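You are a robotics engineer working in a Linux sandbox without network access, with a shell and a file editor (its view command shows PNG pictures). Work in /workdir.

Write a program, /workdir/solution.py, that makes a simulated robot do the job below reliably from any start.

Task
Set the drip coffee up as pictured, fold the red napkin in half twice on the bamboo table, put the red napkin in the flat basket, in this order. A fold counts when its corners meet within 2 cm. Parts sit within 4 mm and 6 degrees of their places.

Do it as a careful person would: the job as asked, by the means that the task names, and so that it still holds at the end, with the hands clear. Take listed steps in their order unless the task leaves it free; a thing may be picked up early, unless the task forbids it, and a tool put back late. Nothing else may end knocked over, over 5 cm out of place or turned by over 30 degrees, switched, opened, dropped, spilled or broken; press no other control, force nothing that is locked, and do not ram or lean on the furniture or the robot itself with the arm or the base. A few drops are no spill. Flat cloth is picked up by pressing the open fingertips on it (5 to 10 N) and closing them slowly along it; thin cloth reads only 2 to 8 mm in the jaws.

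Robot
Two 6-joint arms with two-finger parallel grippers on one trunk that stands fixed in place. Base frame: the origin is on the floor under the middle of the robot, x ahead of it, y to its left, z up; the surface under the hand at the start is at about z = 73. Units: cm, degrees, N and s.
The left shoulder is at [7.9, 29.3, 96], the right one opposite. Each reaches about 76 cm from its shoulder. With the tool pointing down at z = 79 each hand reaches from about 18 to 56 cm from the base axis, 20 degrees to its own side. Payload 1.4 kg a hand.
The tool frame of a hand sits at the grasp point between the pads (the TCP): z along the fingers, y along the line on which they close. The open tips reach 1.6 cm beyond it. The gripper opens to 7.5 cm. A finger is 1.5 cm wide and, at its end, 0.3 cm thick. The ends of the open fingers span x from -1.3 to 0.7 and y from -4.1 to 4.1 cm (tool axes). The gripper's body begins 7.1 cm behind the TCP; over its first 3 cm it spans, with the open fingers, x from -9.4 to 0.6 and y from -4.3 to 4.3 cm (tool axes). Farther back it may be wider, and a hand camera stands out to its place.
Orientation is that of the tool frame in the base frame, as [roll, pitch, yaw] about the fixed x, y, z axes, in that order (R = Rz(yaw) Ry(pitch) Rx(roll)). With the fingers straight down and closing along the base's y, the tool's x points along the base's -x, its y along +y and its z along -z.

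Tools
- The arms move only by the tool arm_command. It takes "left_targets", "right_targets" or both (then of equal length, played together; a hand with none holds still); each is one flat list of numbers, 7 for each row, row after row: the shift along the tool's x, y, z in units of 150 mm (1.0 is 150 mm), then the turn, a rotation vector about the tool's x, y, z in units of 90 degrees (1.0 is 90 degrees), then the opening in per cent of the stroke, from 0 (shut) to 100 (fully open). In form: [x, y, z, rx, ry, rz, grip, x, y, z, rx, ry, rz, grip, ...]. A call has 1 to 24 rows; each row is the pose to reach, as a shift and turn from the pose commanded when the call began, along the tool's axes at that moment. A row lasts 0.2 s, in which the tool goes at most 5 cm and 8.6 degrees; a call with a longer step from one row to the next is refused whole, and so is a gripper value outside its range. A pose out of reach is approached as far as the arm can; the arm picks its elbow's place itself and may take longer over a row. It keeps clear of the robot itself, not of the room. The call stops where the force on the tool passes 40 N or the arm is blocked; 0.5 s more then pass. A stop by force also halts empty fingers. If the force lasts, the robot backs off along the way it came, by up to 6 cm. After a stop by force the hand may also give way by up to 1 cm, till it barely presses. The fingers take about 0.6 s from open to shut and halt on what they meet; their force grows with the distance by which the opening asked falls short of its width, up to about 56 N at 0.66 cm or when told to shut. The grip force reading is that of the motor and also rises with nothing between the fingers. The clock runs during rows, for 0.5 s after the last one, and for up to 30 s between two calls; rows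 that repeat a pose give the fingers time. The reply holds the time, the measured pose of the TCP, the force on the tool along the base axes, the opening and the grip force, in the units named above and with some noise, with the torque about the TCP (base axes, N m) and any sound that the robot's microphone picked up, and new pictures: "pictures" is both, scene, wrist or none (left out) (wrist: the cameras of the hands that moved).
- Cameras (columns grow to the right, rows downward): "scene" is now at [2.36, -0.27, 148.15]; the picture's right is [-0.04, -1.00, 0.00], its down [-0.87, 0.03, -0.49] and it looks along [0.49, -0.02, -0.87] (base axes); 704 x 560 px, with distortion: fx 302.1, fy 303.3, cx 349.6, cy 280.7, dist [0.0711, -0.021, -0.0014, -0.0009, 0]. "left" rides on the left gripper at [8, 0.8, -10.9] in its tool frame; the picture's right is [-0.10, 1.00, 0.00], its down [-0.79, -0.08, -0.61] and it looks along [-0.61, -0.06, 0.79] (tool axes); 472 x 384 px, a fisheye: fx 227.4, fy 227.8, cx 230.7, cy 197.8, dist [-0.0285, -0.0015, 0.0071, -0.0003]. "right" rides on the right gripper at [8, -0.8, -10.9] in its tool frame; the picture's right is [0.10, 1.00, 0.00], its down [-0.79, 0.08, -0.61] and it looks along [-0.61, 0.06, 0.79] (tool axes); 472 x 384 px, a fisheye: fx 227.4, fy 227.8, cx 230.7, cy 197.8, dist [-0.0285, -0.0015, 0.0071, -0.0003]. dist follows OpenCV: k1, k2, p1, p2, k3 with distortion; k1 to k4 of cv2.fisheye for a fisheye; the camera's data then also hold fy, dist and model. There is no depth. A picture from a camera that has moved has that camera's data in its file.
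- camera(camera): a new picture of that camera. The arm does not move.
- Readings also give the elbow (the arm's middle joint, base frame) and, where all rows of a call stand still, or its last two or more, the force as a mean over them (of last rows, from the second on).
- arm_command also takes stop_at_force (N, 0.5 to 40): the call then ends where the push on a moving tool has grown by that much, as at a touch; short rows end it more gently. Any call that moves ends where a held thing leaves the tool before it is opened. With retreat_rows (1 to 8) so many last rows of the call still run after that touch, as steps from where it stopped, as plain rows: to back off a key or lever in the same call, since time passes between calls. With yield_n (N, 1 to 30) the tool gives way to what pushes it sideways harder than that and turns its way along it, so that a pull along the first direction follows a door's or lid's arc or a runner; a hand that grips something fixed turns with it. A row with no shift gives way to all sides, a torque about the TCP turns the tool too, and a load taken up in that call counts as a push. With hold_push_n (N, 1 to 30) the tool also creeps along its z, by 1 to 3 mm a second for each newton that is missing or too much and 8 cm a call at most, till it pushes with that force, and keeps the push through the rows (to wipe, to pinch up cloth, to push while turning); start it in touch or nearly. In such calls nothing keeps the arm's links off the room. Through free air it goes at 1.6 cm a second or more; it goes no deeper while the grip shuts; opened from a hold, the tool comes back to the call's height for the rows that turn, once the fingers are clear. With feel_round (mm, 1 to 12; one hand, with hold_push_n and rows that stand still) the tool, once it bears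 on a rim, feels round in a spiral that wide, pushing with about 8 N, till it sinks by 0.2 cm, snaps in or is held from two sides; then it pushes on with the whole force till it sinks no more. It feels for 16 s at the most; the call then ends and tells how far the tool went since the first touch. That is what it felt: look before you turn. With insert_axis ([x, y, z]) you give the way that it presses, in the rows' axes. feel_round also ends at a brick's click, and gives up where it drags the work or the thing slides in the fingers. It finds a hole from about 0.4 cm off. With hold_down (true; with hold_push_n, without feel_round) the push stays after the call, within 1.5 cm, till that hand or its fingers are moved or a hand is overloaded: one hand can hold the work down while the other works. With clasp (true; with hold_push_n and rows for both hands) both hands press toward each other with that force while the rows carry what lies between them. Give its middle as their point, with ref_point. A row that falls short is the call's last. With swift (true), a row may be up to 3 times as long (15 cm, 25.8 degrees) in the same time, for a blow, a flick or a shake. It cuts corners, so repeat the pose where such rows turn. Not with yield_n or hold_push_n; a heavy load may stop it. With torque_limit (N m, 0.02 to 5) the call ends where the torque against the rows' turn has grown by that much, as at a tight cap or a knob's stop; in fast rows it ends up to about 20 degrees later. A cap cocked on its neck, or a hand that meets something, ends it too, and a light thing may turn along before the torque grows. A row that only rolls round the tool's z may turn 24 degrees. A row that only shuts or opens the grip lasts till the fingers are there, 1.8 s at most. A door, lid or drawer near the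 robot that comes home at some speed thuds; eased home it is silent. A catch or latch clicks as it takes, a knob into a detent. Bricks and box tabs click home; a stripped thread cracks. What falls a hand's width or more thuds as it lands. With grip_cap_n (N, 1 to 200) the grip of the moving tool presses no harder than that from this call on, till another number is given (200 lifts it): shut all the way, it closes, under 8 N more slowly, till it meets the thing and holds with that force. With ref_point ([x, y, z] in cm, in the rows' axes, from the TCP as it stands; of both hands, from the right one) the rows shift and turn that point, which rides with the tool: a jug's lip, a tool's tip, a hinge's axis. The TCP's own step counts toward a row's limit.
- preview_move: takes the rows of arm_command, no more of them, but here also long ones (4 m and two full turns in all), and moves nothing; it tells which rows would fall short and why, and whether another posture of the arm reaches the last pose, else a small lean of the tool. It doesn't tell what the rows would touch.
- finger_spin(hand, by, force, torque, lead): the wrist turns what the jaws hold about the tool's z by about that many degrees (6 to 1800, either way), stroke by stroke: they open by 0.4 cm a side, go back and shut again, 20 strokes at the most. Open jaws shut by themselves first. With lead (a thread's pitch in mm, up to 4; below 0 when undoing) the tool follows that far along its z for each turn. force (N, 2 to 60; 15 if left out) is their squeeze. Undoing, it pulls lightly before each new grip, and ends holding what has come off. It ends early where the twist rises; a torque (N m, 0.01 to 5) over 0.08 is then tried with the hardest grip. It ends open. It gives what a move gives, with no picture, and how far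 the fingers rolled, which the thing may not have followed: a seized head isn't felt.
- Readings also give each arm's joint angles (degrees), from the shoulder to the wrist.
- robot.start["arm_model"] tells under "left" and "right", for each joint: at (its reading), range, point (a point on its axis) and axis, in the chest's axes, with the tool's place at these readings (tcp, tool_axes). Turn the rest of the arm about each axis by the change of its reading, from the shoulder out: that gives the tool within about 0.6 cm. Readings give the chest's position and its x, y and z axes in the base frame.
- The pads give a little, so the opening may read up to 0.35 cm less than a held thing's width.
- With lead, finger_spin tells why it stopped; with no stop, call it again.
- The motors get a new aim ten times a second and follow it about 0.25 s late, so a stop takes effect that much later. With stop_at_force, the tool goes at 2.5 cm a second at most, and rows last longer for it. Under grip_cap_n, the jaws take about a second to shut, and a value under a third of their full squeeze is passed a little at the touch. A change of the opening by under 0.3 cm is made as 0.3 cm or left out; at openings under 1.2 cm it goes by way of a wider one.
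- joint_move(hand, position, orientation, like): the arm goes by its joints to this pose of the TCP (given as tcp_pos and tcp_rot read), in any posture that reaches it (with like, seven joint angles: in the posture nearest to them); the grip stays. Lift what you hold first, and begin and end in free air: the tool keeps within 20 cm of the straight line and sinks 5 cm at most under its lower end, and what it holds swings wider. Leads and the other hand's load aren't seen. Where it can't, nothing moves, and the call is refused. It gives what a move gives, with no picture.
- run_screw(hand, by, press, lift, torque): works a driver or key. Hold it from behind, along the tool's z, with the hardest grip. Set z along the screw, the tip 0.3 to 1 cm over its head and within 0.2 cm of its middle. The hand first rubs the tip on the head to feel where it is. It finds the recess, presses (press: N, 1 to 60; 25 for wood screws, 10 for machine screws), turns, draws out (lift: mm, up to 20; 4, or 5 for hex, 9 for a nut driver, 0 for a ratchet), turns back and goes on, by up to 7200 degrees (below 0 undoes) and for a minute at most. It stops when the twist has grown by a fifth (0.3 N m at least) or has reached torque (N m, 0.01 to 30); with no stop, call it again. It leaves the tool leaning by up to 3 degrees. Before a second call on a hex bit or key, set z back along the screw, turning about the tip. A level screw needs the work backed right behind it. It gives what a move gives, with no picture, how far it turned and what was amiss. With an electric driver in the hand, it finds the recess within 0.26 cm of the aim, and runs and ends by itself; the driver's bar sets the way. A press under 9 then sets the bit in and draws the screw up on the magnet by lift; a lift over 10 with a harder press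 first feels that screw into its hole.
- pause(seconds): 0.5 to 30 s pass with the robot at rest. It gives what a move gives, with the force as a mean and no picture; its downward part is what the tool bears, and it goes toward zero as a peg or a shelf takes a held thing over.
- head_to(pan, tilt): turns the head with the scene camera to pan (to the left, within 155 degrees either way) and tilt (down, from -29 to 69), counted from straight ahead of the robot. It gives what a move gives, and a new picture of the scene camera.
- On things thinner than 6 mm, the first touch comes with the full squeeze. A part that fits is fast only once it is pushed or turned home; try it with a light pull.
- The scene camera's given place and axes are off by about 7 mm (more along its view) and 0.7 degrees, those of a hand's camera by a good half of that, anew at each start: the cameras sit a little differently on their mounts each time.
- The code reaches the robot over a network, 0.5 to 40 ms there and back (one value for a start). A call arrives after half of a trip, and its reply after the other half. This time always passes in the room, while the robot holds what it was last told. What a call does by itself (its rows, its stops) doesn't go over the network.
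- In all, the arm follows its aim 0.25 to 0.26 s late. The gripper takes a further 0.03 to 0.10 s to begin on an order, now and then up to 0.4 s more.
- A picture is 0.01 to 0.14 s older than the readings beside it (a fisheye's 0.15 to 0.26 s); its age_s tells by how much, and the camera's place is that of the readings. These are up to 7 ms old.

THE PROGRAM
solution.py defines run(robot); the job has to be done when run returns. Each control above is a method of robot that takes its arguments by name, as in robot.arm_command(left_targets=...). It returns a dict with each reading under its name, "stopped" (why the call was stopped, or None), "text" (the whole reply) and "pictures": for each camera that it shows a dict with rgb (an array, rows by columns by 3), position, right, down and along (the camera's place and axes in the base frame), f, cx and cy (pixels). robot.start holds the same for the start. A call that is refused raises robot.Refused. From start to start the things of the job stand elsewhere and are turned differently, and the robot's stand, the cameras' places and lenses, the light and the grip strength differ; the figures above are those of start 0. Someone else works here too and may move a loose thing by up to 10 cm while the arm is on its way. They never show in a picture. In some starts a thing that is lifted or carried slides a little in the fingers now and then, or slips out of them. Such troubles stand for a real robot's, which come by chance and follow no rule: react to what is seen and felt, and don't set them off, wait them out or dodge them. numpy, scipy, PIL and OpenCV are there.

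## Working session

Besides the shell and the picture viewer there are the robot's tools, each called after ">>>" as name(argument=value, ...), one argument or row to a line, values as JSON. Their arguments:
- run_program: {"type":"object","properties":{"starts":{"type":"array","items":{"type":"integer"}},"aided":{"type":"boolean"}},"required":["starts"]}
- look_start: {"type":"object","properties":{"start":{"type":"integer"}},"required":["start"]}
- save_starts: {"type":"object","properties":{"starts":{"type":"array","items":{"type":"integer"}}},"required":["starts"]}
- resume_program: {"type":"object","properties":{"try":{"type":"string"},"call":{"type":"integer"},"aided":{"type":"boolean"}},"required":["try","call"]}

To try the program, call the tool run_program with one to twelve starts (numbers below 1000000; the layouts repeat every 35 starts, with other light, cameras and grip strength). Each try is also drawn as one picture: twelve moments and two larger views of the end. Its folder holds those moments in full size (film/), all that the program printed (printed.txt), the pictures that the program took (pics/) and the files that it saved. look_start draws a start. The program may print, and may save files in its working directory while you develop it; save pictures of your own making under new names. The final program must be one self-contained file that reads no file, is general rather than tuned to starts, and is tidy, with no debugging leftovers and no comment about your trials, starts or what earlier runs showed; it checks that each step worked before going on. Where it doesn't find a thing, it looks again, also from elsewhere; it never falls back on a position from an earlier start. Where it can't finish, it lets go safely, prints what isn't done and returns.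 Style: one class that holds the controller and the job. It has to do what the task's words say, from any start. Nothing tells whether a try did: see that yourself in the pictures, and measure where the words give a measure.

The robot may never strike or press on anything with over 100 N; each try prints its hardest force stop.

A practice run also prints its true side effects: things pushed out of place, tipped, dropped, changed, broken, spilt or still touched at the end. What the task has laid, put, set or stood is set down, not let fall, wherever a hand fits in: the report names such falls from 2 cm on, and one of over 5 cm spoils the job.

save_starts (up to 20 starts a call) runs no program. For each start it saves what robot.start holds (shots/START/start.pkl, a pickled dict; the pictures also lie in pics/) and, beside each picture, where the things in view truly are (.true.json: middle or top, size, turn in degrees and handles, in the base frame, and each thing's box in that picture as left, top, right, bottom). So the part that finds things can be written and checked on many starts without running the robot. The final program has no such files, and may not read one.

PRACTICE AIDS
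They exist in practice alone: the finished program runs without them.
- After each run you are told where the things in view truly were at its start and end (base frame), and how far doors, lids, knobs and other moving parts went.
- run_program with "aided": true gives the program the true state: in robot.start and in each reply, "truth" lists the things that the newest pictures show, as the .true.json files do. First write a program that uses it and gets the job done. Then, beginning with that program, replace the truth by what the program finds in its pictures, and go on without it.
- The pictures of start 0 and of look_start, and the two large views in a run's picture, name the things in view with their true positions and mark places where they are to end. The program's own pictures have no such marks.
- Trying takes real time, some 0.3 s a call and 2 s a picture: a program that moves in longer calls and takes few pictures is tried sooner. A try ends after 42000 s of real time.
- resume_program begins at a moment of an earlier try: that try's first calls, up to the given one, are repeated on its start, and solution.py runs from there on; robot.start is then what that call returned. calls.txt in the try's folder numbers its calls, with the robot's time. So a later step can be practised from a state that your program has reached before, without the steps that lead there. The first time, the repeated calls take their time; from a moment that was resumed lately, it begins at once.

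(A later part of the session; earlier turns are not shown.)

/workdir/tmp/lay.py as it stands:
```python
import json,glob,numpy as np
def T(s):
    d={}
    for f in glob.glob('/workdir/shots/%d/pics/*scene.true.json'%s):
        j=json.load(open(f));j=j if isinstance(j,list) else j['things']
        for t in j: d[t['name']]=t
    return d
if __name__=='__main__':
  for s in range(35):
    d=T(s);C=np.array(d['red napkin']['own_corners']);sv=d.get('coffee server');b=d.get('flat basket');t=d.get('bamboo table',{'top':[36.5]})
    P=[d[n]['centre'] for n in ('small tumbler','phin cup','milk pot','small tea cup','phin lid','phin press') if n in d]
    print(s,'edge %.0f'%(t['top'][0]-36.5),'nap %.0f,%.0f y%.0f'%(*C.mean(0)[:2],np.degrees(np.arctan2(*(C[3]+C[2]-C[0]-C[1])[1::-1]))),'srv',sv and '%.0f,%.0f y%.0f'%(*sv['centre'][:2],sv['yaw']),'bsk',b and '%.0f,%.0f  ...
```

```bash
cd /workdir; cat src/50_class.py
```

```text
# ---------------------------------------------------------------- the controller and the job

# The filter's blocks of six numbers, each with its mean and standard deviation at the start. A joint's
# error is an offset, a sag under its load, a lag behind its last motion, and a play that any move renews.
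ARM_ERRORS = {'offset': ([0] * 6, [1.5, 1.5, 1.5, 2, 2, 3]),
              'sag': ([0, 0.03, 0.1, 0.8, 0.8, 0], [0, 0.12, 0.25, 0.7, 0.7, 0.2]),
              'lag': ([0.12, 0.03, 0.03, 0, 0.05, 0.05], [0.06, 0.05, 0.06, 0.06, 0.07, 0.05]),
              'play': ([0] * 6, [0.07, 0.08, 0.1, 0.2, 0.25, 0.15]),
              'mount': ([0] * 6, [0.25, 0.25, 0.45, 0.4, 0.4, 0.4])}
BLOCKS = {'scene': ([0] * 6, [0.7, 0.7, 1.0, 0.7, 0.7, 0.7]), 'glance': ([0] * 6, [0.08] * 6),
          **{(hand, kind): prior for hand in SIDE for kind, prior in ARM_ERRORS.items()},
          **{name: ([0] * 6, [0] * 6) for name in (*RINGS, 'napkin')}}
SLOT = {key: slice(6 * i, 6 * i + 6) for i, key in enumerate(BLOCKS)}
# The share of a thing's edges that a picture has to show for it to count as seen.
SEEN = {'server': 0.6, 'phin': 0.5, 'lid': 0.55, 'tea': 0.5, 'press': 0.5, 'pot': 0.45, 'tumbler': 0.4,
        'basket': 0.45, 'napkin': 0.55}
# The score that a search's find has to reach.
FOUND = {'server': 0.5, 'phin': 0.35, 'lid': 0.45, 'tea': 0.18, 'press': 0.38, 'pot': 0.25, 'tumbler': 0.24, 'basket': 0.38}


class Job:
    """A step that can't be done raises RuntimeError; the job then lets go, looks again and tries anew."""

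    def __init__(self, robot):
        self.robot, self.reading = robot, robot.start
        self.x = np.concatenate([mean for mean, _ in BLOCKS.values()]).astype(float)
        self.spread = np.diag(np.concatenate([sigma for _, sigma in BLOCKS.values()]) ** 2)
        self.anchor, self.holder, self.fixtures, self.missed = {}, {}, {'table': shift(z=TABLE)}, set(FOUND)
        self.aim = {hand: self.read(hand) for hand in SIDE}
        self.gap = {hand: self.reading[hand + '_finger_gap'] for hand in SIDE}
        self.q = {hand: joints(hand, self.read(hand)) for hand in SIDE}
        self.loads = {hand: joint_loads(hand, self.q[hand]) for hand in SIDE}
        self.sense = {hand: np.zeros(6) for hand in SIDE}
        self.mount = {hand: invert(self.read(hand)) @ camera_pose(robot.start['pictures'][hand]) for hand in SIDE}
        self.pictures, self.placed, self.adrift, self.tilts = {}, [], set(), {}
        self.cloth = self.corners = self.edge = self.origin = None

    # ------------------------------------------------------------ the belief

    def read(self, hand):
        roll, pitch, yaw = self.reading[hand + '_tcp_rot']
        return shift(*self.reading[hand + '_tcp_pos']) @ turn(2, yaw) @ turn(1, pitch) @ turn(0, roll)

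    def joint_errors(self, hand, x, loads):
        offset, sag, lag, play = (x[SLOT[hand, kind]] for kind in ('offset', 'sag', 'lag', 'play'))
        return offset + sag * loads - lag * self.sense[hand] + play

    def tool(self, hand, x=None):
        """Where the hand truly is."""
        x = self.x if x is None else x
        return links(hand, self.q[hand] + self.joint_errors(hand, x, self.loads[hand]))[-1]

    def tools(self):
        return {hand: self.tool(hand) for hand in SIDE}

    def reading_for(self, hand, pose):
        """What the hand reads when it truly is at pose."""
        q = joints(hand, pose)
        return links(hand, q - self.joint_errors(hand, self.x, joint_loads(hand, q)))[-1]

    def eye(self, camera, x=None):
        x = self.x if x is None else x
        if camera == 'scene':
            return self.pictures['scene']['pose'] @ twist(x[SLOT['scene']] + x[SLOT['glance']])
        return self.tool(camera, x) @ self.mount[camera] @ twist(x[SLOT[camera, 'mount']])

    def pose(self, name, x=None):
        x = self.x if x is None else x
        local = self.anchor[name] @ twist(x[SLOT[name]])
        return self.tool(self.holder[name], x) @ local if self.holder.get(name) else local

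    def poses(self):
        return {**self.fixtures, **{name: self.pose(name) for name in self.anchor}}

    def columns(self, *owners):
        """The filter's entries that belong to these things, hands or cameras."""
        owners += ('glance',) * ('scene' in owners) + tuple(self.holder.get(owner) for owner in owners)
        return [i for key, slot in SLOT.items() if (key if isinstance(key, str) else key[0]) in owners
                for i in range(slot.start, slot.stop)]

    def learn(self, miss, *owners):
        """Updates the filter with the knowledge that miss(x) is a standard normal error."""
        prior = self.x
        for _ in range(3):
            value, slope = derive(miss, self.x, self.columns(*owners))
            gain = np.linalg.solve(slope @ self.spread @ slope.T + np.eye(len(value)), slope @ self.spread).T
            before, self.x = self.x, prior - gain @ (value - slope @ (self.x - prior))
            if abs(self.x - before).max() < 0.3:
                break
        rest = np.eye(len(prior)) - gain @ slope
        self.spread = rest @ self.spread @ rest.T + gain @ gain.T

    def forget(self, key, kept, sigma):
        """Keeps only a share of what is known of a block, and adds new doubt."""
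        slot, kept = SLOT[key], np.broadcast_to(kept, 6)
        self.x[slot] *= kept
        self.spread[slot] *= kept[:, None]
        self.spread[:, slot] *= kept
        self.spread[slot, slot] += np.diag(np.square(sigma))

    def put(self, name, pose, sigma):
        self.anchor[name], self.holder[name] = pose, None
        self.forget(name, 0, sigma)

    def loosen(self, name, slide, angle):
        """Allows for a thing's having moved: over its support, or between the pads."""
        if self.holder[name]:
            lever = invert(self.anchor[name]) @ shift(*PAD)
            slope = derive(lambda v: untwist(lever @ twist(v) @ invert(lever)), np.zeros(6), range(6))[1]
            slope *= [slide, 0.005, slide, angle / 10, angle, angle / 10]
            self.spread[SLOT[name], SLOT[name]] += slope @ slope.T
        elif self.pose(name)[2, 3] > TABLE + 0.6:
            self.forget(name, 1, [slide / 2, slide / 2, slide / 2, angle, angle, 0])
        else:
            self.forget(name, 1, [slide, slide, 0, 0, 0, angle])

    def hand_over(self, name, holder):
        """Lets a thing ride with a hand from now on, or with none."""
        def local(x):
            return (invert(self.tool(holder, x)) if holder else np.eye(4)) @ self.pose(name, x)

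        anchor, change = local(self.x), np.eye(len(self.x))
        change[SLOT[name]] = derive(lambda x: untwist(invert(anchor) @ local(x)), self.x, self.columns(name, holder))[1]
        self.spread = change @ self.spread @ change.T
        self.x[SLOT[name]] = 0
        self.anchor[name], self.holder[name] = anchor, holder

    def note(self, reply):
        self.reading = reply
        for hand in SIDE:
            q = joints(hand, self.read(hand))
            moved, self.q[hand] = q - self.q[hand], q
            if abs(moved).max() > 0.12:
                self.loads[hand] = joint_loads(hand, q)
                self.sense[hand] = np.clip(self.sense[hand] + moved / 0.2, -1, 1)
                kept = np.exp(-abs(moved) / 1.0 - 0.1)
                self.forget((hand, 'play'), kept, np.sqrt(1 - kept ** 2) * ARM_ERRORS['play'][1])
                self.forget((hand, 'offset'), 1, np.full(6, 0.015 * np.sqrt(abs(moved).max())))
                for name in (name for name, holder in self.holder.items() if holder == hand):
                    self.loosen(name, 0.02 + 0.003 * abs(moved).max(), 0.2 + 0.03 * abs(moved).max())

    # ------------------------------------------------------------ looking

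    def develop(self, camera, picture):
        picture = self.pictures[camera] = dict(picture, planes=colour_planes(picture['rgb']))
        if camera == 'scene':
            picture.update(pose=camera_pose(picture), clear=np.ones(picture['planes'].shape[:2], np.float32))
            self.forget('glance', 0, BLOCKS['glance'][1])
        else:
            tool = invert(self.eye(camera)) @ self.tool(camera)
            picture['clear'] = hand_mask(picture, tool, self.reading[camera + '_finger_gap'])
        picture['tint'] = table_tint(picture)
        return picture

    def register(self, picture, relative, edges_at, enough, *owners):
        """Fits edges whose pose in the camera's frame is relative(x), and learns from them if enough are found."""
        guess = relative(self.x)
        slope = derive(lambda x: untwist(invert(guess) @ relative(x)), self.x, self.columns(*owners))[1]
        pose, share, evidence = fit_edges(picture, guess, slope @ self.spread @ slope.T, edges_at)
        if share >= enough:
            self.learn(lambda x: evidence[0] @ untwist(invert(pose) @ relative(x)) - evidence[1], *owners)
        return share >= enough

    def see_fingers(self, hand, picture):
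        """Learns from the fingers' outline how the camera sits on the hand."""
        picture = dict(picture, planes=colour_planes(picture['rgb']), clear=np.ones(picture['rgb'].shape[:2], 'f4'))
        edges = finger_edges(self.reading[hand + '_finger_gap'])
        return self.register(picture, lambda x: invert(self.mount[hand] @ twist(x[SLOT[hand, 'mount']])),
                             lambda _: edges, 0.6, hand)

    def see(self, camera, name):
        """Looks for a thing in a camera's last picture: True if seen, False if it isn't there, None if unsure."""
        picture, eye, poses = self.pictures[camera], self.eye(camera), self.poses()

        def edges_at(pose):
            edges = unhidden_edges(name, {**poses, name: eye @ pose}, eye[:3, 3])
            if len(edges) == 0:
                return edges
            return edges[sample(picture['clear'], project(picture, carry(pose, edges[:, :3]))) > 0.9]

        def relative(x):
            return invert(self.eye(camera, x)) @ self.pose(name, x)

        guess = relative(self.x)
        shown, whole = len(edges_at(guess)), len(thing_edges(name, invert(guess)[:3, 3]))
        if shown < max(10, 0.3 * whole):
            return None
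        if self.register(picture, relative, edges_at, SEEN[name], camera, name):
            return True
        if name in self.placed or self.sunk(name) or shown < 0.6 * whole and not self.holder[name]:
            return None
        spread = self.spread.copy()
        self.loosen(name, 0.8, 6)
        if self.register(picture, relative, edges_at, SEEN[name] + 0.1, camera, name):
            return True
        self.spread = spread
        return False

    def observe(self, camera, picture):
        """Updates the belief from a picture."""
        self.develop(camera, picture)
        for name in SEEN:
            seen = self.see(camera, name) if name in self.anchor else None
            if seen is not None:
                self.missed = self.missed - {name} if seen else self.missed | {name}

    def search(self, camera, strictness=1.0):
        """Searches the table in a camera's last picture for the missed things; tells whether all are found."""
        for name in FOUND:
            if name not in self.missed or self.holder.get(name):
                continue
            others = {other: self.pose(other) for other in self.anchor.keys() - self.missed - set(self.placed)}
            for score, pose in find_on_table(self.pictures[camera], self.eye(camera), name):
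                middle = np.append(carry(pose, [0, 0, 0.6]), 1.0)
                if score > FOUND[name] * strictness and middle[0] > (self.edge or 0) - 3 and all(
                        distance(middle, *other) > 0 for other in others.items() if other[0] in FOUND):
                    self.put(name, pose, [1, 1, 0.02, 0.1, 0.1, 3])
                    if self.see(camera, name) or strictness == 1:
                        self.missed.discard(name)
                        break
            for part in self.placed if name == 'server' else []:
                self.put(part, seat(part, self.poses()), [0.5, 0.5, 0.1, 1.5, 1.5, 0])
        return not self.missed & {name for name in FOUND if not self.holder.get(name)}

    def survey(self):
        """Parks the hands and finds what is not where it was thought to be: with the scene camera, then with a hand's."""
        for pan, tilt, aside in ((-6, 58, 0), (-14, 62, 5), (4, 54, 8)):
            for hand in sorted(SIDE, key=lambda hand: self.read(hand)[0, 3]):
                self.park(hand, aside)
            self.note(self.robot.head_to(pan=pan, tilt=tilt))
            self.observe('scene', self.reading['pictures']['scene'])
            if self.search('scene'):
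                return
        for x, y in [] if self.load('right') else itertools.product((28, 42), (-35, -18, 0)):
            self.travel('right', tool_pose([x, y, 96], heading(outward('right', [x, y]))), look=True)
            if self.search('right', 0.7):
                return
        raise RuntimeError('not found: ' + ', '.join(sorted(self.missed)))

    # ------------------------------------------------------------ moving

    def play(self, rows, look=False, **options):
        """Sends rows of (commanded pose, opening in cm) for one or both hands; tells whether all of them ran."""
        count = len(next(iter(rows.values())))
        for first in range(0, count, 24):
            targets = {}
            for hand, line in rows.items():
                back = invert(self.aim[hand])
                targets[hand + '_targets'] = [
                    float(value) for pose, gap in line[first:first + 24]
                    for value in (*untwist(back @ pose) / np.repeat([15, 90], 3), np.clip(100 * gap / STROKE, 0, 100))]
            last = first + 24 >= count
            self.note(self.robot.arm_command(pictures='wrist' if look and last else 'none', **targets, **options))
            cut = self.reading['stopped'] or 'out of reach' in self.reading['text']
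            for hand, line in rows.items():
                self.aim[hand], self.gap[hand] = line[first:first + 24][-1]
                if cut or 'hold_push_n' in options:
                    self.aim[hand] = self.read(hand)
                    self.adrift.add(hand)
            for name, holder in self.holder.items():
                if holder and self.gap[holder] == 0 and not self.holds(holder, GRIPS[name][0]):
                    self.hand_over(name, None)
                    self.put(name, shift(*self.pose(name)[:2, 3], TABLE), [2, 2, 0.02, 0.1, 0.1, 3])
                    self.missed.add(name)
                    raise RuntimeError(f'the {name} slipped out of the fingers')
            if cut:
                return False
        for hand in rows if look else []:
            self.observe(hand, self.reading['pictures'][hand])
        return True

    def settle(self, hand):
        """Makes the commanded pose known again after a call that left it unknown. For free air only."""
        if hand in self.adrift:
            self.aim[hand] = self.read(hand)
            with contextlib.suppress(self.robot.Refused):
                self.note(self.robot.joint_move(hand=hand, position=self.reading[hand + '_tcp_pos'],
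                                                orientation=self.reading[hand + '_tcp_rot'],
                                                like=self.reading[hand + '_joint angles']))
                self.adrift.discard(hand)

    def glide(self, ways, gap=None, speed=3.0, look=False, rest=0, **options):
        """Moves hands together through commanded poses, easing into and out of each."""
        rows = {hand: [] for hand in ways}
        for leg in range(len(next(iter(ways.values())))):
            ends = {hand: ([self.aim[hand]] + way)[leg:leg + 2] for hand, way in ways.items()}
            if all(abs(a - b).max() < 1e-3 for a, b in ends.values()):
                continue
            cruise = max(steps_between(a, b, speed, 2.7 * speed) for a, b in ends.values())
            pace = np.minimum(1, (np.minimum(np.arange(cruise + 2), np.arange(cruise + 2)[::-1]) + 1) / 3)
            pace = pace if cruise > 1 else np.ones(1)
            for hand, (a, b) in ends.items():
                rows[hand] += [blend(a, b, share) for share in np.cumsum(pace) / pace.sum()]
        for hand, line in rows.items():
            line += [ways[hand][-1]] * max(rest, 2 * look, len(line) == 0)
        return self.play({hand: [(pose, self.gap[hand] if gap is None else gap) for pose in line]
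                          for hand, line in rows.items()}, look, **options)

    def go(self, hand, *poses, **options):
        """Moves a hand through true poses."""
        return self.glide({hand: [self.reading_for(hand, pose) for pose in poses]}, **options)

    def nudge(self, hand, pose, wiggle=0.0, **options):
        """Corrects a hand by what it lacks of a true pose nearby, so that friction is made up for.

        The command never lies more than a light push under the hand. A wiggle circles round it on the way.
        """
        wanted = self.reading_for(hand, pose)
        lead = untwist(invert(wanted) @ self.aim[hand] @ invert(self.tool(hand)) @ pose)
        lead *= np.repeat([min(1, 1.0 / (norm(lead[:3]) + 1e-9)), min(1, 1.0 / (norm(lead[3:]) + 1e-9))], 3)
        aim = wanted @ twist(lead)
        aim[2, 3] = max(aim[2, 3], self.read(hand)[2, 3] - 1.1)
        if wiggle:
            phases = np.linspace(0, np.pi, 22)
            way = [shift(*wiggle * np.sin(a) ** 0.5 * turn(2, np.degrees(6 * a))[:2, 0]) @ aim for a in phases[:-1]]
            return self.play({hand: [(pose, self.gap[hand]) for pose in way + [aim] * 3]}, **options)
        return self.glide({hand: [aim]}, **{'speed': 0.7, **options})

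    def load(self, hand):
        for name, holder in self.holder.items():
            if holder == hand:
                return name, invert(self.tool(hand)) @ self.pose(name)
        return None

    def travel(self, hand, goal, spared=(), **options):
        """Takes a hand to a true pose, over whatever stands between."""
        gap = max(self.reading[hand + '_finger_gap'], options.get('gap') or 0)
        way, _ = plan_route(hand, self.tools(), goal, gap, self.poses(), spared, self.load(hand))
        if hand in self.adrift or options.get('gap', STROKE) < gap - 0.1:
            self.go(hand, way.pop(0))
            self.settle(hand)
        if not self.go(hand, *way, **options):
            raise RuntimeError('the arm did not get to where it was sent')

    def park(self, hand, aside=0):
        """Takes a hand out of the scene camera's way; what it holds stays upright."""
        goal = tool_pose([22 - aside / 2, -(41 + aside) * SIDE[hand], 100], -20 * SIDE[hand])
        if self.load(hand):
            lean = np.degrees(np.arccos(-self.tool(hand)[2, 2]))
            goal = tool_pose([28, -(50 + aside) * SIDE[hand], 93], -40 * SIDE[hand], lean)
        if norm((self.tool(hand) - goal)[:3, 3]) > 3.5:
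            self.travel(hand, goal)

    def fingers(self, hand, gap, rows=3, **options):
        line = [(self.aim[hand], value) for value in np.linspace(self.reading[hand + '_finger_gap'], gap, rows + 1)[1:]]
        return self.play({hand: line + line[-1:] * 2}, **options)
```

```bash
cd /workdir; cat src/60_coffee.py src/80_run.py; cat tmp/dbg.py; cat tmp/mock.py
```

```text
    # ------------------------------------------------------------ the coffee

    def off_seat(self, name, aside=(0, 0, 0)):
        """A part's distance from its place, or from a spot aside of it, level and in height, and its tilt."""
        miss = invert(shift(*aside) @ seat(name, self.poses())) @ self.pose(name)
        return norm(miss[:2, 3]), miss[2, 3], np.degrees(np.arccos(min(miss[2, 2], 1)))

    def sunk(self, name):
        """Whether the press has dipped into the cup, where little of it shows."""
        if name != 'press' or 'phin' not in self.anchor:
            return False
        level, height, _ = self.off_seat(name)
        return level < 1.5 and height < STACKING[name][2] + 0.8

    def between_pads(self, hand, name, x):
        held = invert(self.tool(hand, x)) @ self.pose(name, x)
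        return np.array([carry(held, [0, 0, GRIPS[name][1] + 1])[1] / 0.06, held[1, 2] / np.radians(0.7)])

    def holds(self, hand, width):
        return abs(self.reading[hand + '_finger_gap'] - width) < 0.7

    def withdraw(self, hand, rise, **options):
        """Draws a hand back from a thing: upward, and along the fingers where they lean."""
        start = self.tool(hand)
        back = -start[:3, 2] * [1, 1, 0]
        self.go(hand, shift(*(back * rise * 0.7)) @ shift(z=rise) @ start, speed=1.5, **options)

    def grasp(self, name, hand, grip, width, above):
        """Comes down on a thing and closes the fingers on it; grip gives the hand's pose from the thing's."""
        def goal(rise=0.0):
            return shift(z=rise) @ grip(self.pose(name))

        self.park('left' if hand == 'right' else 'right')
        planned = self.pose(name)[:3, 3]
        self.travel(hand, goal(above), gap=opening(width), look=True)
        if name in self.missed or norm(self.pose(name)[:3, 3] - planned) > 1.5:
            raise RuntimeError(f'the {name} has been moved')
        self.go(hand, goal(above), goal(0.3), speed=1.5, look=True)
        for _ in range(5):
            if name not in self.missed and (abs(goal() - self.tool(hand))[:3, 3] < [0.2, 0.2, 0.3]).all():
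                break
            self.nudge(hand, goal(), look=True)
        if name in self.missed or norm((goal() - self.tool(hand))[:3, 3]) > 0.7:
            raise RuntimeError(f'the {name} is not between the fingers')
        self.fingers(hand, width + 0.5, 2, grip_cap_n=GRIP_FORCE)
        self.fingers(hand, 0, 1, grip_cap_n=GRIP_FORCE)
        if not self.holds(hand, width):
            raise RuntimeError(f'the fingers missed the {name}')

    def take(self, name, hand, lean, yaw):
        """Grips a part and lifts it a little."""
        width, height = GRIPS[name]
        self.grasp(name, hand, lambda pose: grip_pose(name, pose[:3, 3], yaw, lean), width, HEIGHTS[name] - height + 3)
        self.origin = self.pose(name)[:3, 3], yaw
        self.forget(name, 1, [0.15, 0.15, 0.03, 1.5, 1.5, 0])
        self.learn(lambda x: self.between_pads(hand, name, x), hand, name)
        self.hand_over(name, hand)
        self.go(hand, shift(z=2) @ self.tool(hand), speed=1.0, look=True)

    def holding_at(self, hand, foot, yaw):
        """The hand's pose that has the held part upright at foot."""
        back = invert(self.load(hand)[1])
        return shift(*foot) @ turn(2, yaw + 90 - heading(back[:2, 1])) @ back

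    def let_go(self, name, hand, rest):
        """Opens the fingers on a part that should come to rest at the given pose, and looks at it."""
        self.fingers(hand, GRIPS[name][0] + 0.5, 3)
        self.put(name, rest, [0.12, 0.12, 0.1, 1.5, 1.5, 0])
        self.missed.discard(name)
        self.fingers(hand, min(GRIPS[name][0] + 1.3, STROKE), 2, look=True)
        self.withdraw(hand, HEIGHTS[name] - GRIPS[name][1] + 2, look=True)

    def set_down(self, name, hand, yaw):
        """Brings the held part over its place, lowers it in and lets go.

        The hand's camera tells least how far away the part is, so further tries aim a little nearer and farther.
        """
        depth, aside = STACKING[name][2], np.zeros(3)

        def over(rise):
            return self.holding_at(hand, seat(name, self.poses())[:3, 3] + aside + [0, 0, rise], yaw)

        def step(rise, wiggle=0.0):
            for support in supports(name):
                self.loosen(support, 0.02 + wiggle / 5, 0.15)
            self.nudge(hand, over(rise), wiggle, look=True)
            return self.off_seat(name, aside)[:2]

        self.travel(hand, over(depth + 2), supports(name), speed=2.0, look=True)
        if 'server' in self.missed:
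            self.survey()
            self.travel(hand, over(depth + 2), supports(name), speed=2.0, look=True)
        for attempt, farther in enumerate((0, -0.2, 0.2, 0, -0.4, 0.4)):
            aside = farther * turn(2, yaw)[:3, 0]
            level, height, _ = self.off_seat(name, aside)
            for _ in range(7):
                if level < 0.1 and depth + 0.15 < height < depth + 1.0:
                    break
                level, height = step(max(depth + 0.6, height - 0.7))
            stalls = 0
            while height > (0.5 if name == 'press' else 0.15) and stalls < (1 if height < 0.3 else 3):
                before = height
                level, height = step(max(height - 0.9, -0.2), (0.2 + 0.04 * attempt) * stalls)
                stalls += height > before - 0.12
            if height < max(0.35, depth / 4):
                break
            self.go(hand, shift(z=max(depth + 1 - height, 0.8)) @ self.tool(hand), speed=0.7, look=True)
        else:
            raise RuntimeError(f'the {name} does not go into its place')
        self.let_go(name, hand, seat(name, self.poses()))

    def stand(self, name, hand, foot, yaw):
        """Stands a held part on a free spot."""
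        self.travel(hand, self.holding_at(hand, foot + [0, 0, 1.5], yaw), speed=2.0, look=True)
        for _ in range(5):
            if self.pose(name)[2, 3] > foot[2] + 0.15:
                self.nudge(hand, self.holding_at(hand, foot, yaw), look=True)
        self.let_go(name, hand, shift(*self.pose(name)[:2, 3], foot[2]))

    def set_aside(self, name):
        foot, hand, lean, yaw_up, yaw_down = plan_aside(name, self.poses(), self.cloth, self.edge)
        self.take(name, hand, lean, yaw_up)
        self.stand(name, hand, foot, yaw_down)

    def slide_server(self, way, hand, width, grip):
        """Grips a ring of the empty server and slides it over the table."""
        self.grasp('server', hand, lambda pose: pose @ grip, width, 4)
        self.put('server', way[-1], [0.8, 0.8, 0.02, 0.1, 0.1, 5])
        self.go(hand, *(pose @ grip for pose in way[1:]), speed=0.7)
        self.fingers(hand, opening(width))
        self.withdraw(hand, 4, look=True)
        self.survey()

    def make_room(self):
        """Brings the empty server's rings within easy reach; the part nearest to it may have to give way."""
        for _ in range(3):
            poses = self.poses()
            merit = seating_merit(poses)
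            slide = plan_slide(poses, self.cloth, merit + 0.6 if merit > 0 else 2) if merit < 2.8 else None
            if slide:
                self.slide_server(*slide)
            elif merit > 0:
                return
            else:
                self.set_aside(min(STACKING, key=lambda name: norm((poses[name] - poses['server'])[:3, 3])))
        if seating_merit(self.poses()) < 0:
            raise RuntimeError('the server is out of reach')

    def place(self, name):
        def plan():
            return plan_part(name, self.poses(), seat(name, self.poses())[:3, 3])

        merit, hand, lean, yaw_up, yaw_down = plan()
        if merit < 0:
            self.set_aside(name)
            merit, hand, lean, yaw_up, yaw_down = plan()
        if merit < 0:
            raise RuntimeError(f'there is no room to handle the {name}')
        self.take(name, hand, lean, yaw_up)
        self.set_down(name, hand, yaw_down)
        level, height, tilt = self.off_seat(name)
        if level > 0.3 or abs(height) > 0.35 or tilt > 4 or name in self.missed:
            raise RuntimeError(f'the {name} does not sit in its place')
        self.placed.append(name)

    # ------------------------------------------------------------ the whole job

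    def release(self):
        """Sets down what the hands hold, and lets go."""
        pinching = [hand for hand in SIDE if self.holds_cloth(hand)]
        if pinching:
            for hand in pinching:
                self.settle(hand)
            drop = min(clearance([self.tool(hand)], 0, self.poses()) for hand in pinching) - 2
            self.glide({hand: [shift(z=-max(drop, 0)) @ self.aim[hand]] for hand in pinching}, speed=1.5)
        for hand in SIDE:
            if self.load(hand):
                name = self.load(hand)[0]
                self.go(hand, shift(z=STACKING[name][2] + 1.5) @ self.tool(hand), speed=1.0)
                self.stand(name, hand, *self.origin)
            elif self.gap[hand] == 0:
                self.fingers(hand, min(self.reading[hand + '_finger_gap'] + 2, STROKE))
                self.withdraw(hand, 3)

    def attempt(self, step, *arguments):
        """Does a step of the job; after a trouble it lets go, looks and tries again. Tells whether it is done."""
        for tries in range(6):
            try:
                if tries:
                    self.release()
                    self.survey()
                step(*arguments)
                return True
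            except (RuntimeError, self.robot.Refused) as trouble:
                print(trouble)
        return False

    def begin(self):
        self.find_napkin()
        self.fixtures['card'] = shift(*self.pose('server')[:3, 3]) @ CARD

    def finish(self):
        self.release()
        for hand in sorted(SIDE, key=lambda hand: self.read(hand)[0, 3]):
            self.park(hand)

    def run(self):
        for hand in SIDE:
            self.see_fingers(hand, self.robot.start['pictures'][hand])
        steps = [('finding the things', self.begin), ('making room', self.make_room),
                 *((f'setting up the {name}', self.place, name) for name in STACKING),
                 ('folding the napkin', self.fold), ('putting the napkin in the basket', self.stow)]
        while steps and self.attempt(*steps[0][1:]):
            del steps[0]
        for _ in range(2):
            with contextlib.suppress(RuntimeError, self.robot.Refused):
                self.finish()
        print('Not done: ' + ', '.join(words for words, *_ in steps) if steps else 'Done.')


def run(robot):
    Job(robot).run()


# ======== DEBUG WRAPPER (development only)
import pickle, time, sys, traceback, copy
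np.set_printoptions(precision=2, suppress=True, linewidth=220)
NM = {'server': 'coffee server', 'basket': 'flat basket', 'phin': 'phin cup', 'tea': 'small tea cup', 'pot': 'milk pot', 'lid': 'phin lid', 'press': 'phin press', 'tumbler': 'small tumbler'}
_fit = fit_edges
SHARES = []
def fit_edges(*a):
    r = _fit(*a); SHARES.append(r[1]); return r
class Dbg(Job):
    def __init__(s, robot):
        s.f = open('out.txt', 'w'); s.pk = open('log.pkl', 'wb'); s.truth = {}; s.n = 0; s.nobs = 0; s.t0 = time.time()
        Job.__init__(s, robot); s.take_truth(robot.start)
    def P(s, *a): print(*a, file=s.f, flush=True)
    def take_truth(s, r):
        for t in r.get('truth') or []: s.truth[t['name']] = t
    def where(s): return '>'.join(f.name for f in traceback.extract_stack() if f.name in Job.__dict__ and f.name not in ('run', 'note', 'play', 'glide', 'attempt', 'place', 'step', 'observe', 'go', 'fold', 'stow', 'glance'))[-60:]
    def state(s): return copy.deepcopy({k: v for k, v in s.__dict__.items() if k not in ('robot', 'f', 'pk', 'pictures', 'reading')} | {'reading': {k: v for k, v in s.reading.items() if k not in ('pictures', 'text')}})
    def note(s, r):
        s.n += 1; s.take_truth(r); Job.note(s, r)
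    def play(s, rows, look=False, **o):
        try: return Job.play(s, rows, look, **o)
        finally: s.report(rows)
    def report(s, rows):
        r = s.reading
        for h in rows:
            s.P('#%d t%.0f w%.0f' % (s.n, r['clock'], time.time() - s.t0), s.where(), h[0], len(rows[h]), s.tool(h)[:3, 3], 'lag', (s.read(h) - s.aim[h])[:3, 3], 'F', r[h + '_force'], 'gap', r[h + '_finger_gap'], r[h + '_finger_force'], (r['stopped'] or ''.join(str(v) for k, v in r.items() if 'out of reach' in k))[:90])
    def see(s, c, name):
        k = len(SHARES); r = Job.see(s, c, name)
        if SHARES[k:]: s.line += ' %s%s%s' % (name[:3], {True: ':', False: '!', None: '?'}[r], '/'.join('%d' % (100 * v) for v in SHARES[k:]))
        return r
    def observe(s, c, p):
        pickle.dump(dict(i=s.nobs, n=s.n, where=s.where(), cam=c, pic={k: v for k, v in p.items() if k != 'rgb'}, png=cv2.imencode('.png', p['rgb'])[1], state=s.state()), s.pk); s.pk.flush()
        s.line = ''; r = Job.observe(s, c, p); extra = ''
        for name in STACKING:
            if name in s.anchor and name not in s.placed and all(n in s.anchor for n in supports(name)):
                d = s.pose(name)[:3, 3] - seat(name, s.poses())[:3, 3]; extra = ' | %s off %s tilt %.1f' % (name, d, s.off_seat(name)[2])
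                sup = STACKING[name][0]
                if NM[name] in s.truth and NM[sup] in s.truth:
                    def mid(n): return carry(s.pose(n), [0, 0, {'server': .95}.get(n) or max(b[2] for b in BODIES[n]) / 2])
                    extra += ' ERR %s ttilt %s' % (mid(name) - mid(sup) - np.subtract(s.truth[NM[name]]['centre'], s.truth[NM[sup]]['centre']), s.truth[NM[name]].get('tilt'))
                break
        s.P('  obs%d' % s.nobs, c[0], s.line, extra); s.nobs += 1
        return r
def run(robot):
    j = Dbg(robot); import builtins
    def pr(*a, **k):
        if 'file' not in k: j.P('>>', *a)
        else: builtins.print(*a, **k)
    globals()['print'] = pr
    try: j.run()
    except (Exception, KeyboardInterrupt):
        j.P(traceback.format_exc()); print(traceback.format_exc()[-100:])
    j.P('END', j.n, time.process_time())
# kinematic dry run of the napkin steps on layouts: worst joint leeway, hand-hand room, clearance
import sys,traceback
from plan2 import *
import core,re
src=open('/workdir/tmp/x2.py').read();V=eval(re.search(r'^V=(.*)$',src,re.M)[1]);core.V=V
def rpy(T):
    R=T[:3,:3];return [np.degrees(np.arctan2(R[2,1],R[2,2])),np.degrees(-np.arcsin(R[2,0])),np.degrees(np.arctan2(R[1,0],R[0,0]))]
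class Fake:
    Refused=KeyError
    def __init__(s,P):
        s.P=P;s.T={h:tool_pose([22,-41*SIDE[h],100],-20*SIDE[h]) for h in SIDE};s.g={h:7.5 for h in SIDE};s.t=0;s.w={};s.start=s.rep();s.n=0
    def rep(s):
        r={'stopped':None,'text':'','clock':s.t,'pictures':{h:dict(position=[0,0,0],right=[1,0,0],down=[0,1,0],along=[0,0,1]) for h in (*SIDE,'scene')}}
        for h in SIDE: r.update({h+'_tcp_pos':s.T[h][:3,3],h+'_tcp_rot':rpy(s.T[h]),h+'_finger_gap':max(s.g[h],.2),h+'_joint angles':[0]*7,h+'_force':[0,0,0],h+'_moment':[0,0,0]})
        return r
    def arm_command(s,left_targets=None,right_targets=None,**o):
        R={h:np.reshape(t,(-1,7)) for h,t in (('left',left_targets),('right',right_targets)) if t};T0=dict(s.T);s.n+=1
        w='>'.join(f.name for f in traceback.extract_stack() if f.name in Job.__dict__ and f.name not in('play','glide','go'))
        for i in range(len(next(iter(R.values())))):
            s.t+=.2
            for h,r in R.items():
                T=T0[h]@twist(r[i,:6]*np.repeat([15,90],3));d=untwist(invert(s.T[h])@T)
                if 'hold_push_n' not in o: assert norm(d[:3])<5 and norm(d[3:])<8.6,(w,d)
                if 'hold_push_n' in o: T=T@shift(z=max(carry(T,TIPS)[2]-73.1,0)/-T[2,2])
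                s.T[h]=T;s.g[h]=r[i,6]*.075
                m=s.w.setdefault(w.split('>')[0],{})
                for k,v in ((h[0]+'lee',leeway(h,T)),(h[0]+'clr',clearance([T],s.g[h],s.P,('table','basket'))),('room',room_between(s.T))):
                    if v<m.get(k,(99,))[0]: m[k]=(v,w.split('>',1)[-1])
        return s.rep()
    def joint_move(s,**k): return s.rep()
    def head_to(s,**k): return s.rep()
class M(Job):
    def observe(s,*a): return set(FOUND)
    def spot_corner(s,h,f,*a): return np.zeros(3)
    def lever(s,*a): return 0
    def find_napkin(s,yaw=0):
        s.survey();s.k=getattr(s,'k',-1)+1
        if s.k==0: return
        F=s.last[0];B=carry(F,[7,15,0])[0]-max(V['far'],s.edge+18)
        C=carry(F,[[0,15,0],[0,-15,0],[15,-15,0],[15,15,0]] if s.k==1 else [[0,15-B,0],[0,-B,0],[15,-B,0],[15,15-B,0]])
        if 'slide_napkin' in s.robot.w:
            x,y,_=s.slid;C=carry(flat_frame([x,y+5],0),CORNERS/2)
        s.corners=cloth_corners(C,yaw)[0]
    def fit_open_napkin(s): s.put('napkin',flat_frame(s.corners.mean(0),0),[0]*6);s.last=strip_site(s.poses(),s.edge,s.corners[:,1].max()),0
    def pressed(s,f,*a): s.note_=getattr(s,'note_','')+' p'+str([s.tilts[h][:2].round() for h in f]).replace(' ','').replace('.','')
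    def rise(s,hands,*a): s.slid=carry(s.tool('left'),TIPS) if list(hands)==['left'] else getattr(s,'slid',0);Job.rise(s,hands,*a)
    def open_toward(s,hands,*a): s.note_=getattr(s,'note_','')+' '+str([s.tilts[h].round() for h in hands]).replace(' ','').replace('.','');Job.open_toward(s,hands,*a)
def dry(k,steps=('first_fold','second_fold','slide_napkin','draw_into_basket'),v=False):
    P,C,edge=world(k);f=Fake(P);j=M(f);j.x[:]=0;j.missed=set();j.corners=C;j.edge=edge
    for n in FOUND: j.put(n,P[n],[0]*6)
    j.fixtures['card']=P['card'];out=''
    for st in steps:
        try: j.find_napkin(10*(st[:2] in('dr','sl')));getattr(j,st)()
        except Exception: traceback.print_exc();break
        out+=' | '+st[:3]+' '+' '.join('%s %.1f %s'%(k,*x) for k,x in f.w.get(st,{}).items() if x[0]<(2 if 'lee' in k else .3))
        if v and st[0]=='f': out+=' at %s th%.0f'%(j.last[0][:2,3],heading(j.last[0][:2,1]))
    print(k,'t%.0f n%d'%(f.t,f.n),out,j.note_.replace('array',''),flush=True)
if __name__=='__main__':
    for a in sys.argv[1:]:
        if '=' in a: exec('V[%r]=%s'%tuple(a.split('=',1)))
        else: dry(int(a),v=True)
```

```bash
cd /workdir; cat tmp/plan2.py tmp/rp.py; grep -n "tea\|>>" runs/036_start723/out.txt | grep -v "^  obs" | head; grep -n "take>grasp" runs/036_start723/out.txt | tail -32 | cut -c1-170; sed -n 60,88p src/35_search.py
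```

```text
import sys,pickle,time;sys.path.insert(0,'/workdir/tmp')
from core import *
from lay import T
np.set_printoptions(precision=0,suppress=True,linewidth=200)
LY=pickle.load(open('/workdir/tmp/layouts.pkl','rb'))
def world(s):
    P=dict(LY[s]);P.pop('napkin',None)
    for n in STACKING: P[n]=seat(n,P)
    P['table']=shift(z=TABLE);P['card']=shift(*P['server'][:3,3])@CARD
    d=T(s);C=np.array(d['red napkin']['own_corners']);edge=d.get('bamboo table',{'top':[70]})['top'][0]-35.3
    return P,C,edge
if __name__=='__main__':
  for s in map(int,sys.argv[1:]):
    P,C,edge=world(s);H=side_frame(C[0],C[1]);t0=time.time()
    print('layout',s,'edge',edge,'near',C[:2,:2].ravel())
    for hand in SIDE:
        for f in (1,-1):
            r=[ease(corner_aims(H,x,z,27,{hand:f}),P,level=[hand]*(z==0))[1:] for x,z in ((1.5,0),(8,31))]
            print('  pinch1',hand,f,[(t[hand],round(c,1)) for t,c in r])
    for th in (0,20,40):
        S=flat_frame([0,0],th-90);pts=np.array([[x,y,0] for x in (0,9,19) for y in (-15,-7,0,7,15)])
        S=shift(max(edge+2,26)-carry(S,pts)[:,0].min(),-10)@S
        while distance(np.column_stack([carry(S,pts),0*pts[:,0]]),'server',P['server'])<2.5 or S[1,3]<P['server'][1,3]+10: S=shift(y=1)@S
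        out=[];g=None
        for x,z in ((-3,31),(18,11),(2,1)):
            _,g,c=ease(corner_aims(S,x,z,27,{'left':1,'right':1}),P,g);out.append((g['left'],g['right'],round(c,1)))
        print(' th',th,S[:2,3],*out)
        E=S@shift(7.2,-15)@turn(2,90)
        for fl,fr in itertools.product((1,-1),(1,-1)):
            out=[];g=None
            for x,z,lv in ((2,0,['left']),(6,31,[]),(18,11,[]),(2,1.5,[])):
                _,g,c=ease(corner_aims(E,x,z,10,{'left':fl,'right':fr}),P,g,lv);out.append(round(c,1))
                if z==0: out+=[g['left'],g['right']]
            print('    fold2',fl,fr,*out)
    print(time.time()-t0)
import pickle,cv2,numpy as np,sys,glob,copy
sys.path.insert(0,'/workdir/tmp')
import core as c
from core import *
from mont import mont
from shapefit import drawfit,NM
np.set_printoptions(precision=2,suppress=True,linewidth=170)
def load(run):
    L=[];f=open(glob.glob('/workdir/runs/'+run+'/log.pkl')[0],'rb')
    while True:
        try: L.append(pickle.load(f))
        except Exception: break
    return L
def pic(e): return dict(e['pic'],rgb=cv2.imdecode(e['png'],1))
def job(e):
    j=Job.__new__(Job);j.__dict__.update(copy.deepcopy(e['state']));j.pictures={};return j
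def show(j,cam,sc=2,names=None):
    p=j.pictures[cam];P={n:j.pose(n) for n in j.anchor}
    return drawfit(p,p['rgb'],j.eye(cam),P,sc,names)
def crop(j,cam,name,im,sc,half=110,z=3):
    u=project(j.pictures[cam],carry(invert(j.eye(cam))@j.pose(name),[0,0,z]))
    x,y=int(u[0]*sc),int(u[1]*sc);h=int(half*sc)
    im=cv2.copyMakeBorder(im,h,h,h,h,0);return im[max(y,0):max(y,0)+2*h,max(x,0):max(x,0)+2*h]
if __name__=='__main__':
    L=load(sys.argv[1]);name=sys.argv[2];ims=[];sc=float(sys.argv[3]);half=int(sys.argv[4])
    for a in sys.argv[5:]:
        raw=a.endswith('r');e=L[int(a.rstrip('r'))];j=job(e);j.observe(e['cam'],pic(e))
        im=show(j,e['cam'],sc,['basket'] if raw else None)
        if raw: im=cv2.resize(pic(e)['rgb'][...,::-1],None,fx=sc,fy=sc,interpolation=cv2.INTER_CUBIC)
        if name!='all': im=crop(j,e['cam'],name,im,sc,half)
        im=np.ascontiguousarray(im);cv2.putText(im,a,(5,20),0,.7,(0,255,255),2);ims.append(im)
    cv2.imwrite('/workdir/tmp/a.png',mont(ims,max(1,min(len(ims),1400//ims[0].shape[1]))))
6:  obs1 r  ser:96 phi:96 lid:96 tea:81 tum:63 bas:96  | tumbler off [-10.61   8.52  -1.2 ] tilt 0.0 ERR [ 0.1  -0.04 -0.05] ttilt 0
8:  obs2 r  phi:96 lid:90 tea:73 tum:50 bas:100  | tumbler off [-10.62   8.52  -1.2 ] tilt 0.0 ERR [ 0.1  -0.04 -0.05] ttilt 0
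10:  obs3 r  phi:96 lid:95 tea:77 tum:52  | tumbler off [-10.62   8.52  -1.2 ] tilt 0.0 ERR [ 0.09 -0.04 -0.05] ttilt 0
14:  obs4 r  phi:93 lid:90 tea:77 tum:56 bas:95  | tumbler off [-10.62   8.53  -1.2 ] tilt 0.0 ERR [ 0.1  -0.04 -0.05] ttilt 0
16:  obs5 r  phi:82 lid:100 tea:93 pre:75 bas:71  | tumbler off [-10.64   8.5   -1.2 ] tilt 0.0 ERR [ 0.07 -0.07 -0.05] ttilt 0
18:  obs6 r  phi:80 lid:100 tea:96 pre:85 bas:63  | tumbler off [-10.64   8.5   -1.2 ] tilt 0.0 ERR [ 0.07 -0.07 -0.05] ttilt 0
20:  obs7 r  phi:80 lid:96 tea:96 pre:88  | tumbler off [-10.64   8.5   -1.2 ] tilt 0.1 ERR [ 0.07 -0.08 -0.05] ttilt 0
23:  obs8 r  phi:82 lid:95 tea:96 pre:80  | tumbler off [-10.64   8.5   -1.2 ] tilt 0.1 ERR [ 0.07 -0.08 -0.05] ttilt 0
25:  obs9 r  phi:80 lid:100 tea:91 pre:88 bas:72  | tumbler off [-10.65   8.49  -1.2 ] tilt 0.1 ERR [ 0.07 -0.08 -0.05] ttilt 0
37:  obs13 r  ser:93 phi:90 lid:88 tea:73 tum:41  | tumbler off [-3.06 12.   -1.2 ] tilt 0.1 ERR [ 0.05  0.   -0.05] ttilt 0
154:#94 t241 w745 take>grasp>nudge r 3 [ 41.31 -14.2   76.38] lag [ 0.   -0.05  0.1 ] F [-0.4, 0.1, 0.2] gap 3.65 0.1 
155:#95 t243 w749 take>grasp>fingers r 4 [ 41.3  -14.19  76.3 ] lag [-0.01 -0.06  0.01] F [-0.4, 0.7, 1.2] gap 1.95 0.0 
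156:#96 t245 w753 take>grasp>fingers r 3 [ 41.31 -14.19  76.3 ] lag [ 0.01 -0.07  0.01] F [0.5, 0.9, 1.0] gap 1.46 33.0 
201:#119 t308 w1059 take>grasp>travel r 17 [ 34.35 -33.47  82.46] lag [ 0.14 -0.01  0.17] F [-0.1, 0.0, 0.0] gap 6.27 0.1 
203:#120 t311 w1066 take>grasp r 9 [ 34.23 -33.53  77.43] lag [0.07 0.02 0.19] F [0.3, 0.5, -0.4] gap 6.27 0.1 
205:#121 t312 w1070 take>grasp>nudge r 3 [ 34.1  -33.57  76.84] lag [-0.04 -0.01  0.07] F [-0.5, -0.2, 0.3] gap 6.27 0.1 
206:#122 t314 w1075 take>grasp>fingers r 4 [ 34.08 -33.59  76.79] lag [-0.06 -0.05  0.02] F [-0.3, -0.3, -0.7] gap 4.58 0.0 
207:#123 t316 w1080 take>grasp>fingers r 3 [ 34.09 -33.58  76.79] lag [-0.05 -0.02  0.02] F [-0.2, 0.5, 0.1] gap 4.08 31.8 
244:#143 t371 w1292 take>grasp>travel r 20 [ 43.7  -31.57  82.19] lag [ 0.11 -0.08  0.2 ] F [-0.3, 0.2, -0.9] gap 6.77 0.1 
246:#144 t373 w1304 take>grasp r 9 [ 44.52 -31.61  78.27] lag [0.94 0.08 0.97] F [-0.8, 0.5, 2.5] gap 6.78 0.3 
248:#145 t375 w1313 take>grasp>nudge r 6 [ 44.25 -31.49  78.13] lag [1.41 0.17 0.95] F [-0.5, -0.5, 4.5] gap 6.78 0.1 
250:#146 t376 w1319 take>grasp>nudge r 3 [ 44.29 -31.49  78.11] lag [1.59 0.23 1.07] F [-0.7, -0.9, 3.4] gap 6.78 0.1 
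252:#147 t378 w1326 take>grasp>nudge r 3 [ 44.29 -31.49  78.11] lag [1.6  0.29 1.1 ] F [0.1, 0.6, 3.7] gap 6.78 0.0 
254:#148 t379 w1333 take>grasp>nudge r 3 [ 44.28 -31.49  78.11] lag [1.59 0.32 1.1 ] F [0.9, -0.1, 4.2] gap 6.78 0.1 
256:#149 t380 w1340 take>grasp>nudge r 3 [ 44.28 -31.52  78.1 ] lag [1.58 0.29 1.09] F [-0.4, 0.0, 4.2] gap 6.78 0.2 
261:#152 t392 w1370 take>grasp>travel r 22 [ 43.6  -31.91  82.1 ] lag [ 0.09 -0.14  0.25] F [-0.7, -0.6, 0.6] gap 6.77 0.0 
263:#153 t394 w1381 take>grasp r 9 [ 44.36 -31.7   78.23] lag [ 0.79 -0.06  0.92] F [-0.1, -0.1, 2.9] gap 6.78 0.2 
265:#154 t396 w1393 take>grasp>nudge r 6 [ 44.14 -31.59  78.09] lag [1.26 0.05 0.95] F [-1.2, -1.2, 3.8] gap 6.78 0.1 
267:#155 t397 w1401 take>grasp>nudge r 3 [ 44.16 -31.59  78.08] lag [1.45 0.09 1.09] F [-1.6, 0.3, 4.1] gap 6.78 0.1 
269:#156 t398 w1410 take>grasp>nudge r 3 [ 44.17 -31.59  78.07] lag [1.46 0.11 1.09] F [-1.2, -0.3, 3.7] gap 6.77 0.0 
271:#157 t400 w1418 take>grasp>nudge r 3 [ 44.16 -31.65  78.07] lag [1.44 0.07 1.09] F [0.0, -0.3, 3.7] gap 6.77 0.2 
273:#158 t401 w1427 take>grasp>nudge r 3 [ 44.16 -31.64  78.07] lag [1.44 0.06 1.1 ] F [-0.6, -0.1, 3.6] gap 6.77 0.1 
278:#161 t413 w1465 set_aside>take>grasp>travel r 22 [ 43.42 -31.97  82.  ] lag [-0.04 -0.12  0.16] F [-0.1, -0.6, 0.5] gap 6.77 0.0 
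280:#162 t415 w1471 set_aside>take>grasp r 9 [ 43.56 -31.75  77.38] lag [ 0.12 -0.12  0.12] F [-0.2, 0.7, -0.4] gap 6.77 0.1 
282:#163 t416 w1476 set_aside>take>grasp>nudge r 3 [ 43.46 -31.63  76.99] lag [ 0.1  -0.1   0.16] F [-0.3, 0.1, -0.6] gap 6.77 0.0 
283:#164 t418 w1480 set_aside>take>grasp>fingers r 4 [ 43.42 -31.61  76.93] lag [ 0.06 -0.08  0.1 ] F [0.6, 0.4, 0.4] gap 5.07 0.1 
284:#165 t419 w1485 set_aside>take>grasp>fingers r 3 [ 43.41 -31.63  76.94] lag [ 0.04 -0.13  0.11] F [0.0, -0.4, 0.3] gap 4.58 31.1 
299:#173 t437 w1556 take>grasp>travel r 7 [ 33.24 -31.5   81.88] lag [-0.1  -0.1  -0.01] F [-0.6, -0.7, -0.1] gap 6.77 0.1 
301:#174 t440 w1563 take>grasp r 9 [ 33.4  -31.61  77.41] lag [ 0.09 -0.09  0.11] F [-0.2, 0.9, 0.4] gap 6.77 0.0 
303:#175 t441 w1566 take>grasp>nudge r 3 [ 33.29 -31.61  77.  ] lag [ 0.06 -0.14  0.11] F [-0.1, -0.4, -0.3] gap 6.77 0.0 
304:#176 t443 w1571 take>grasp>fingers r 4 [ 33.25 -31.6   76.97] lag [ 0.02 -0.13  0.08] F [0.2, -1.7, 0.4] gap 5.07 0.0 
305:#177 t444 w1575 take>grasp>fingers r 3 [ 33.3  -31.58  76.96] lag [ 0.07 -0.11  0.07] F [0.5, -0.5, 2.6] gap 4.5 31.8 

def from_above(picture, camera):
    """The picture's planes at the grid's spots, with colours beyond the table's, and where they can be seen."""
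    pixels = project(picture, carry(invert(camera), GRID))
    return sample(picture['planes'], pixels) - picture['tint'], sample(picture['clear'], pixels) > 0.9


def cloth_spots(picture, camera):
    """The spots that the largest patch of red and white check covers."""
    planes, clear = from_above(picture, camera)
    light, blue, red = np.moveaxis(planes, 2, 0)
    pink = (blue + 0.7 * red > 0.135) & (light + 1.5 * red > 0.35) & clear
    check = cv2.blur((pink & (red > 0.08)).astype(np.float32), (11, 11)) > 0.2
    mask = pink & (cv2.dilate(check.astype(np.uint8), np.ones((13, 13), np.uint8)) > 0)
    count, labels = cv2.connectedComponents(mask.astype(np.uint8))
    return GRID[labels == 1 + np.argmax(np.bincount(labels[mask] - 1, minlength=1))] if count > 1 else GRID[:0, 0]


def cloth_corners(spots, yaw):
    """The corners of a patch, counter-clockwise from the near left as seen along yaw, and its frame."""
    (x, y), _, angle = cv2.minAreaRect(spots[:, :2].astype(np.float32))
    frame = shift(x, y, TABLE) @ turn(2, yaw + (angle - yaw + 45) % 90 - 45)
    return spots[np.argmax(carry(invert(frame), spots)[:, :2] @ np.sign(CORNERS[:, :2]).T, axis=0)], frame


def table_edge(picture, camera, y):
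    """How far ahead the table begins near y."""
    light = np.median(from_above(picture, camera)[0][:, abs(GRID[0, :, 1] - y) < 22, 0], axis=1)[:150]
    return GRID[3 + np.argmax((light[6:] - light[:-6]) * light[6:] ** 2), 0, 0]
```

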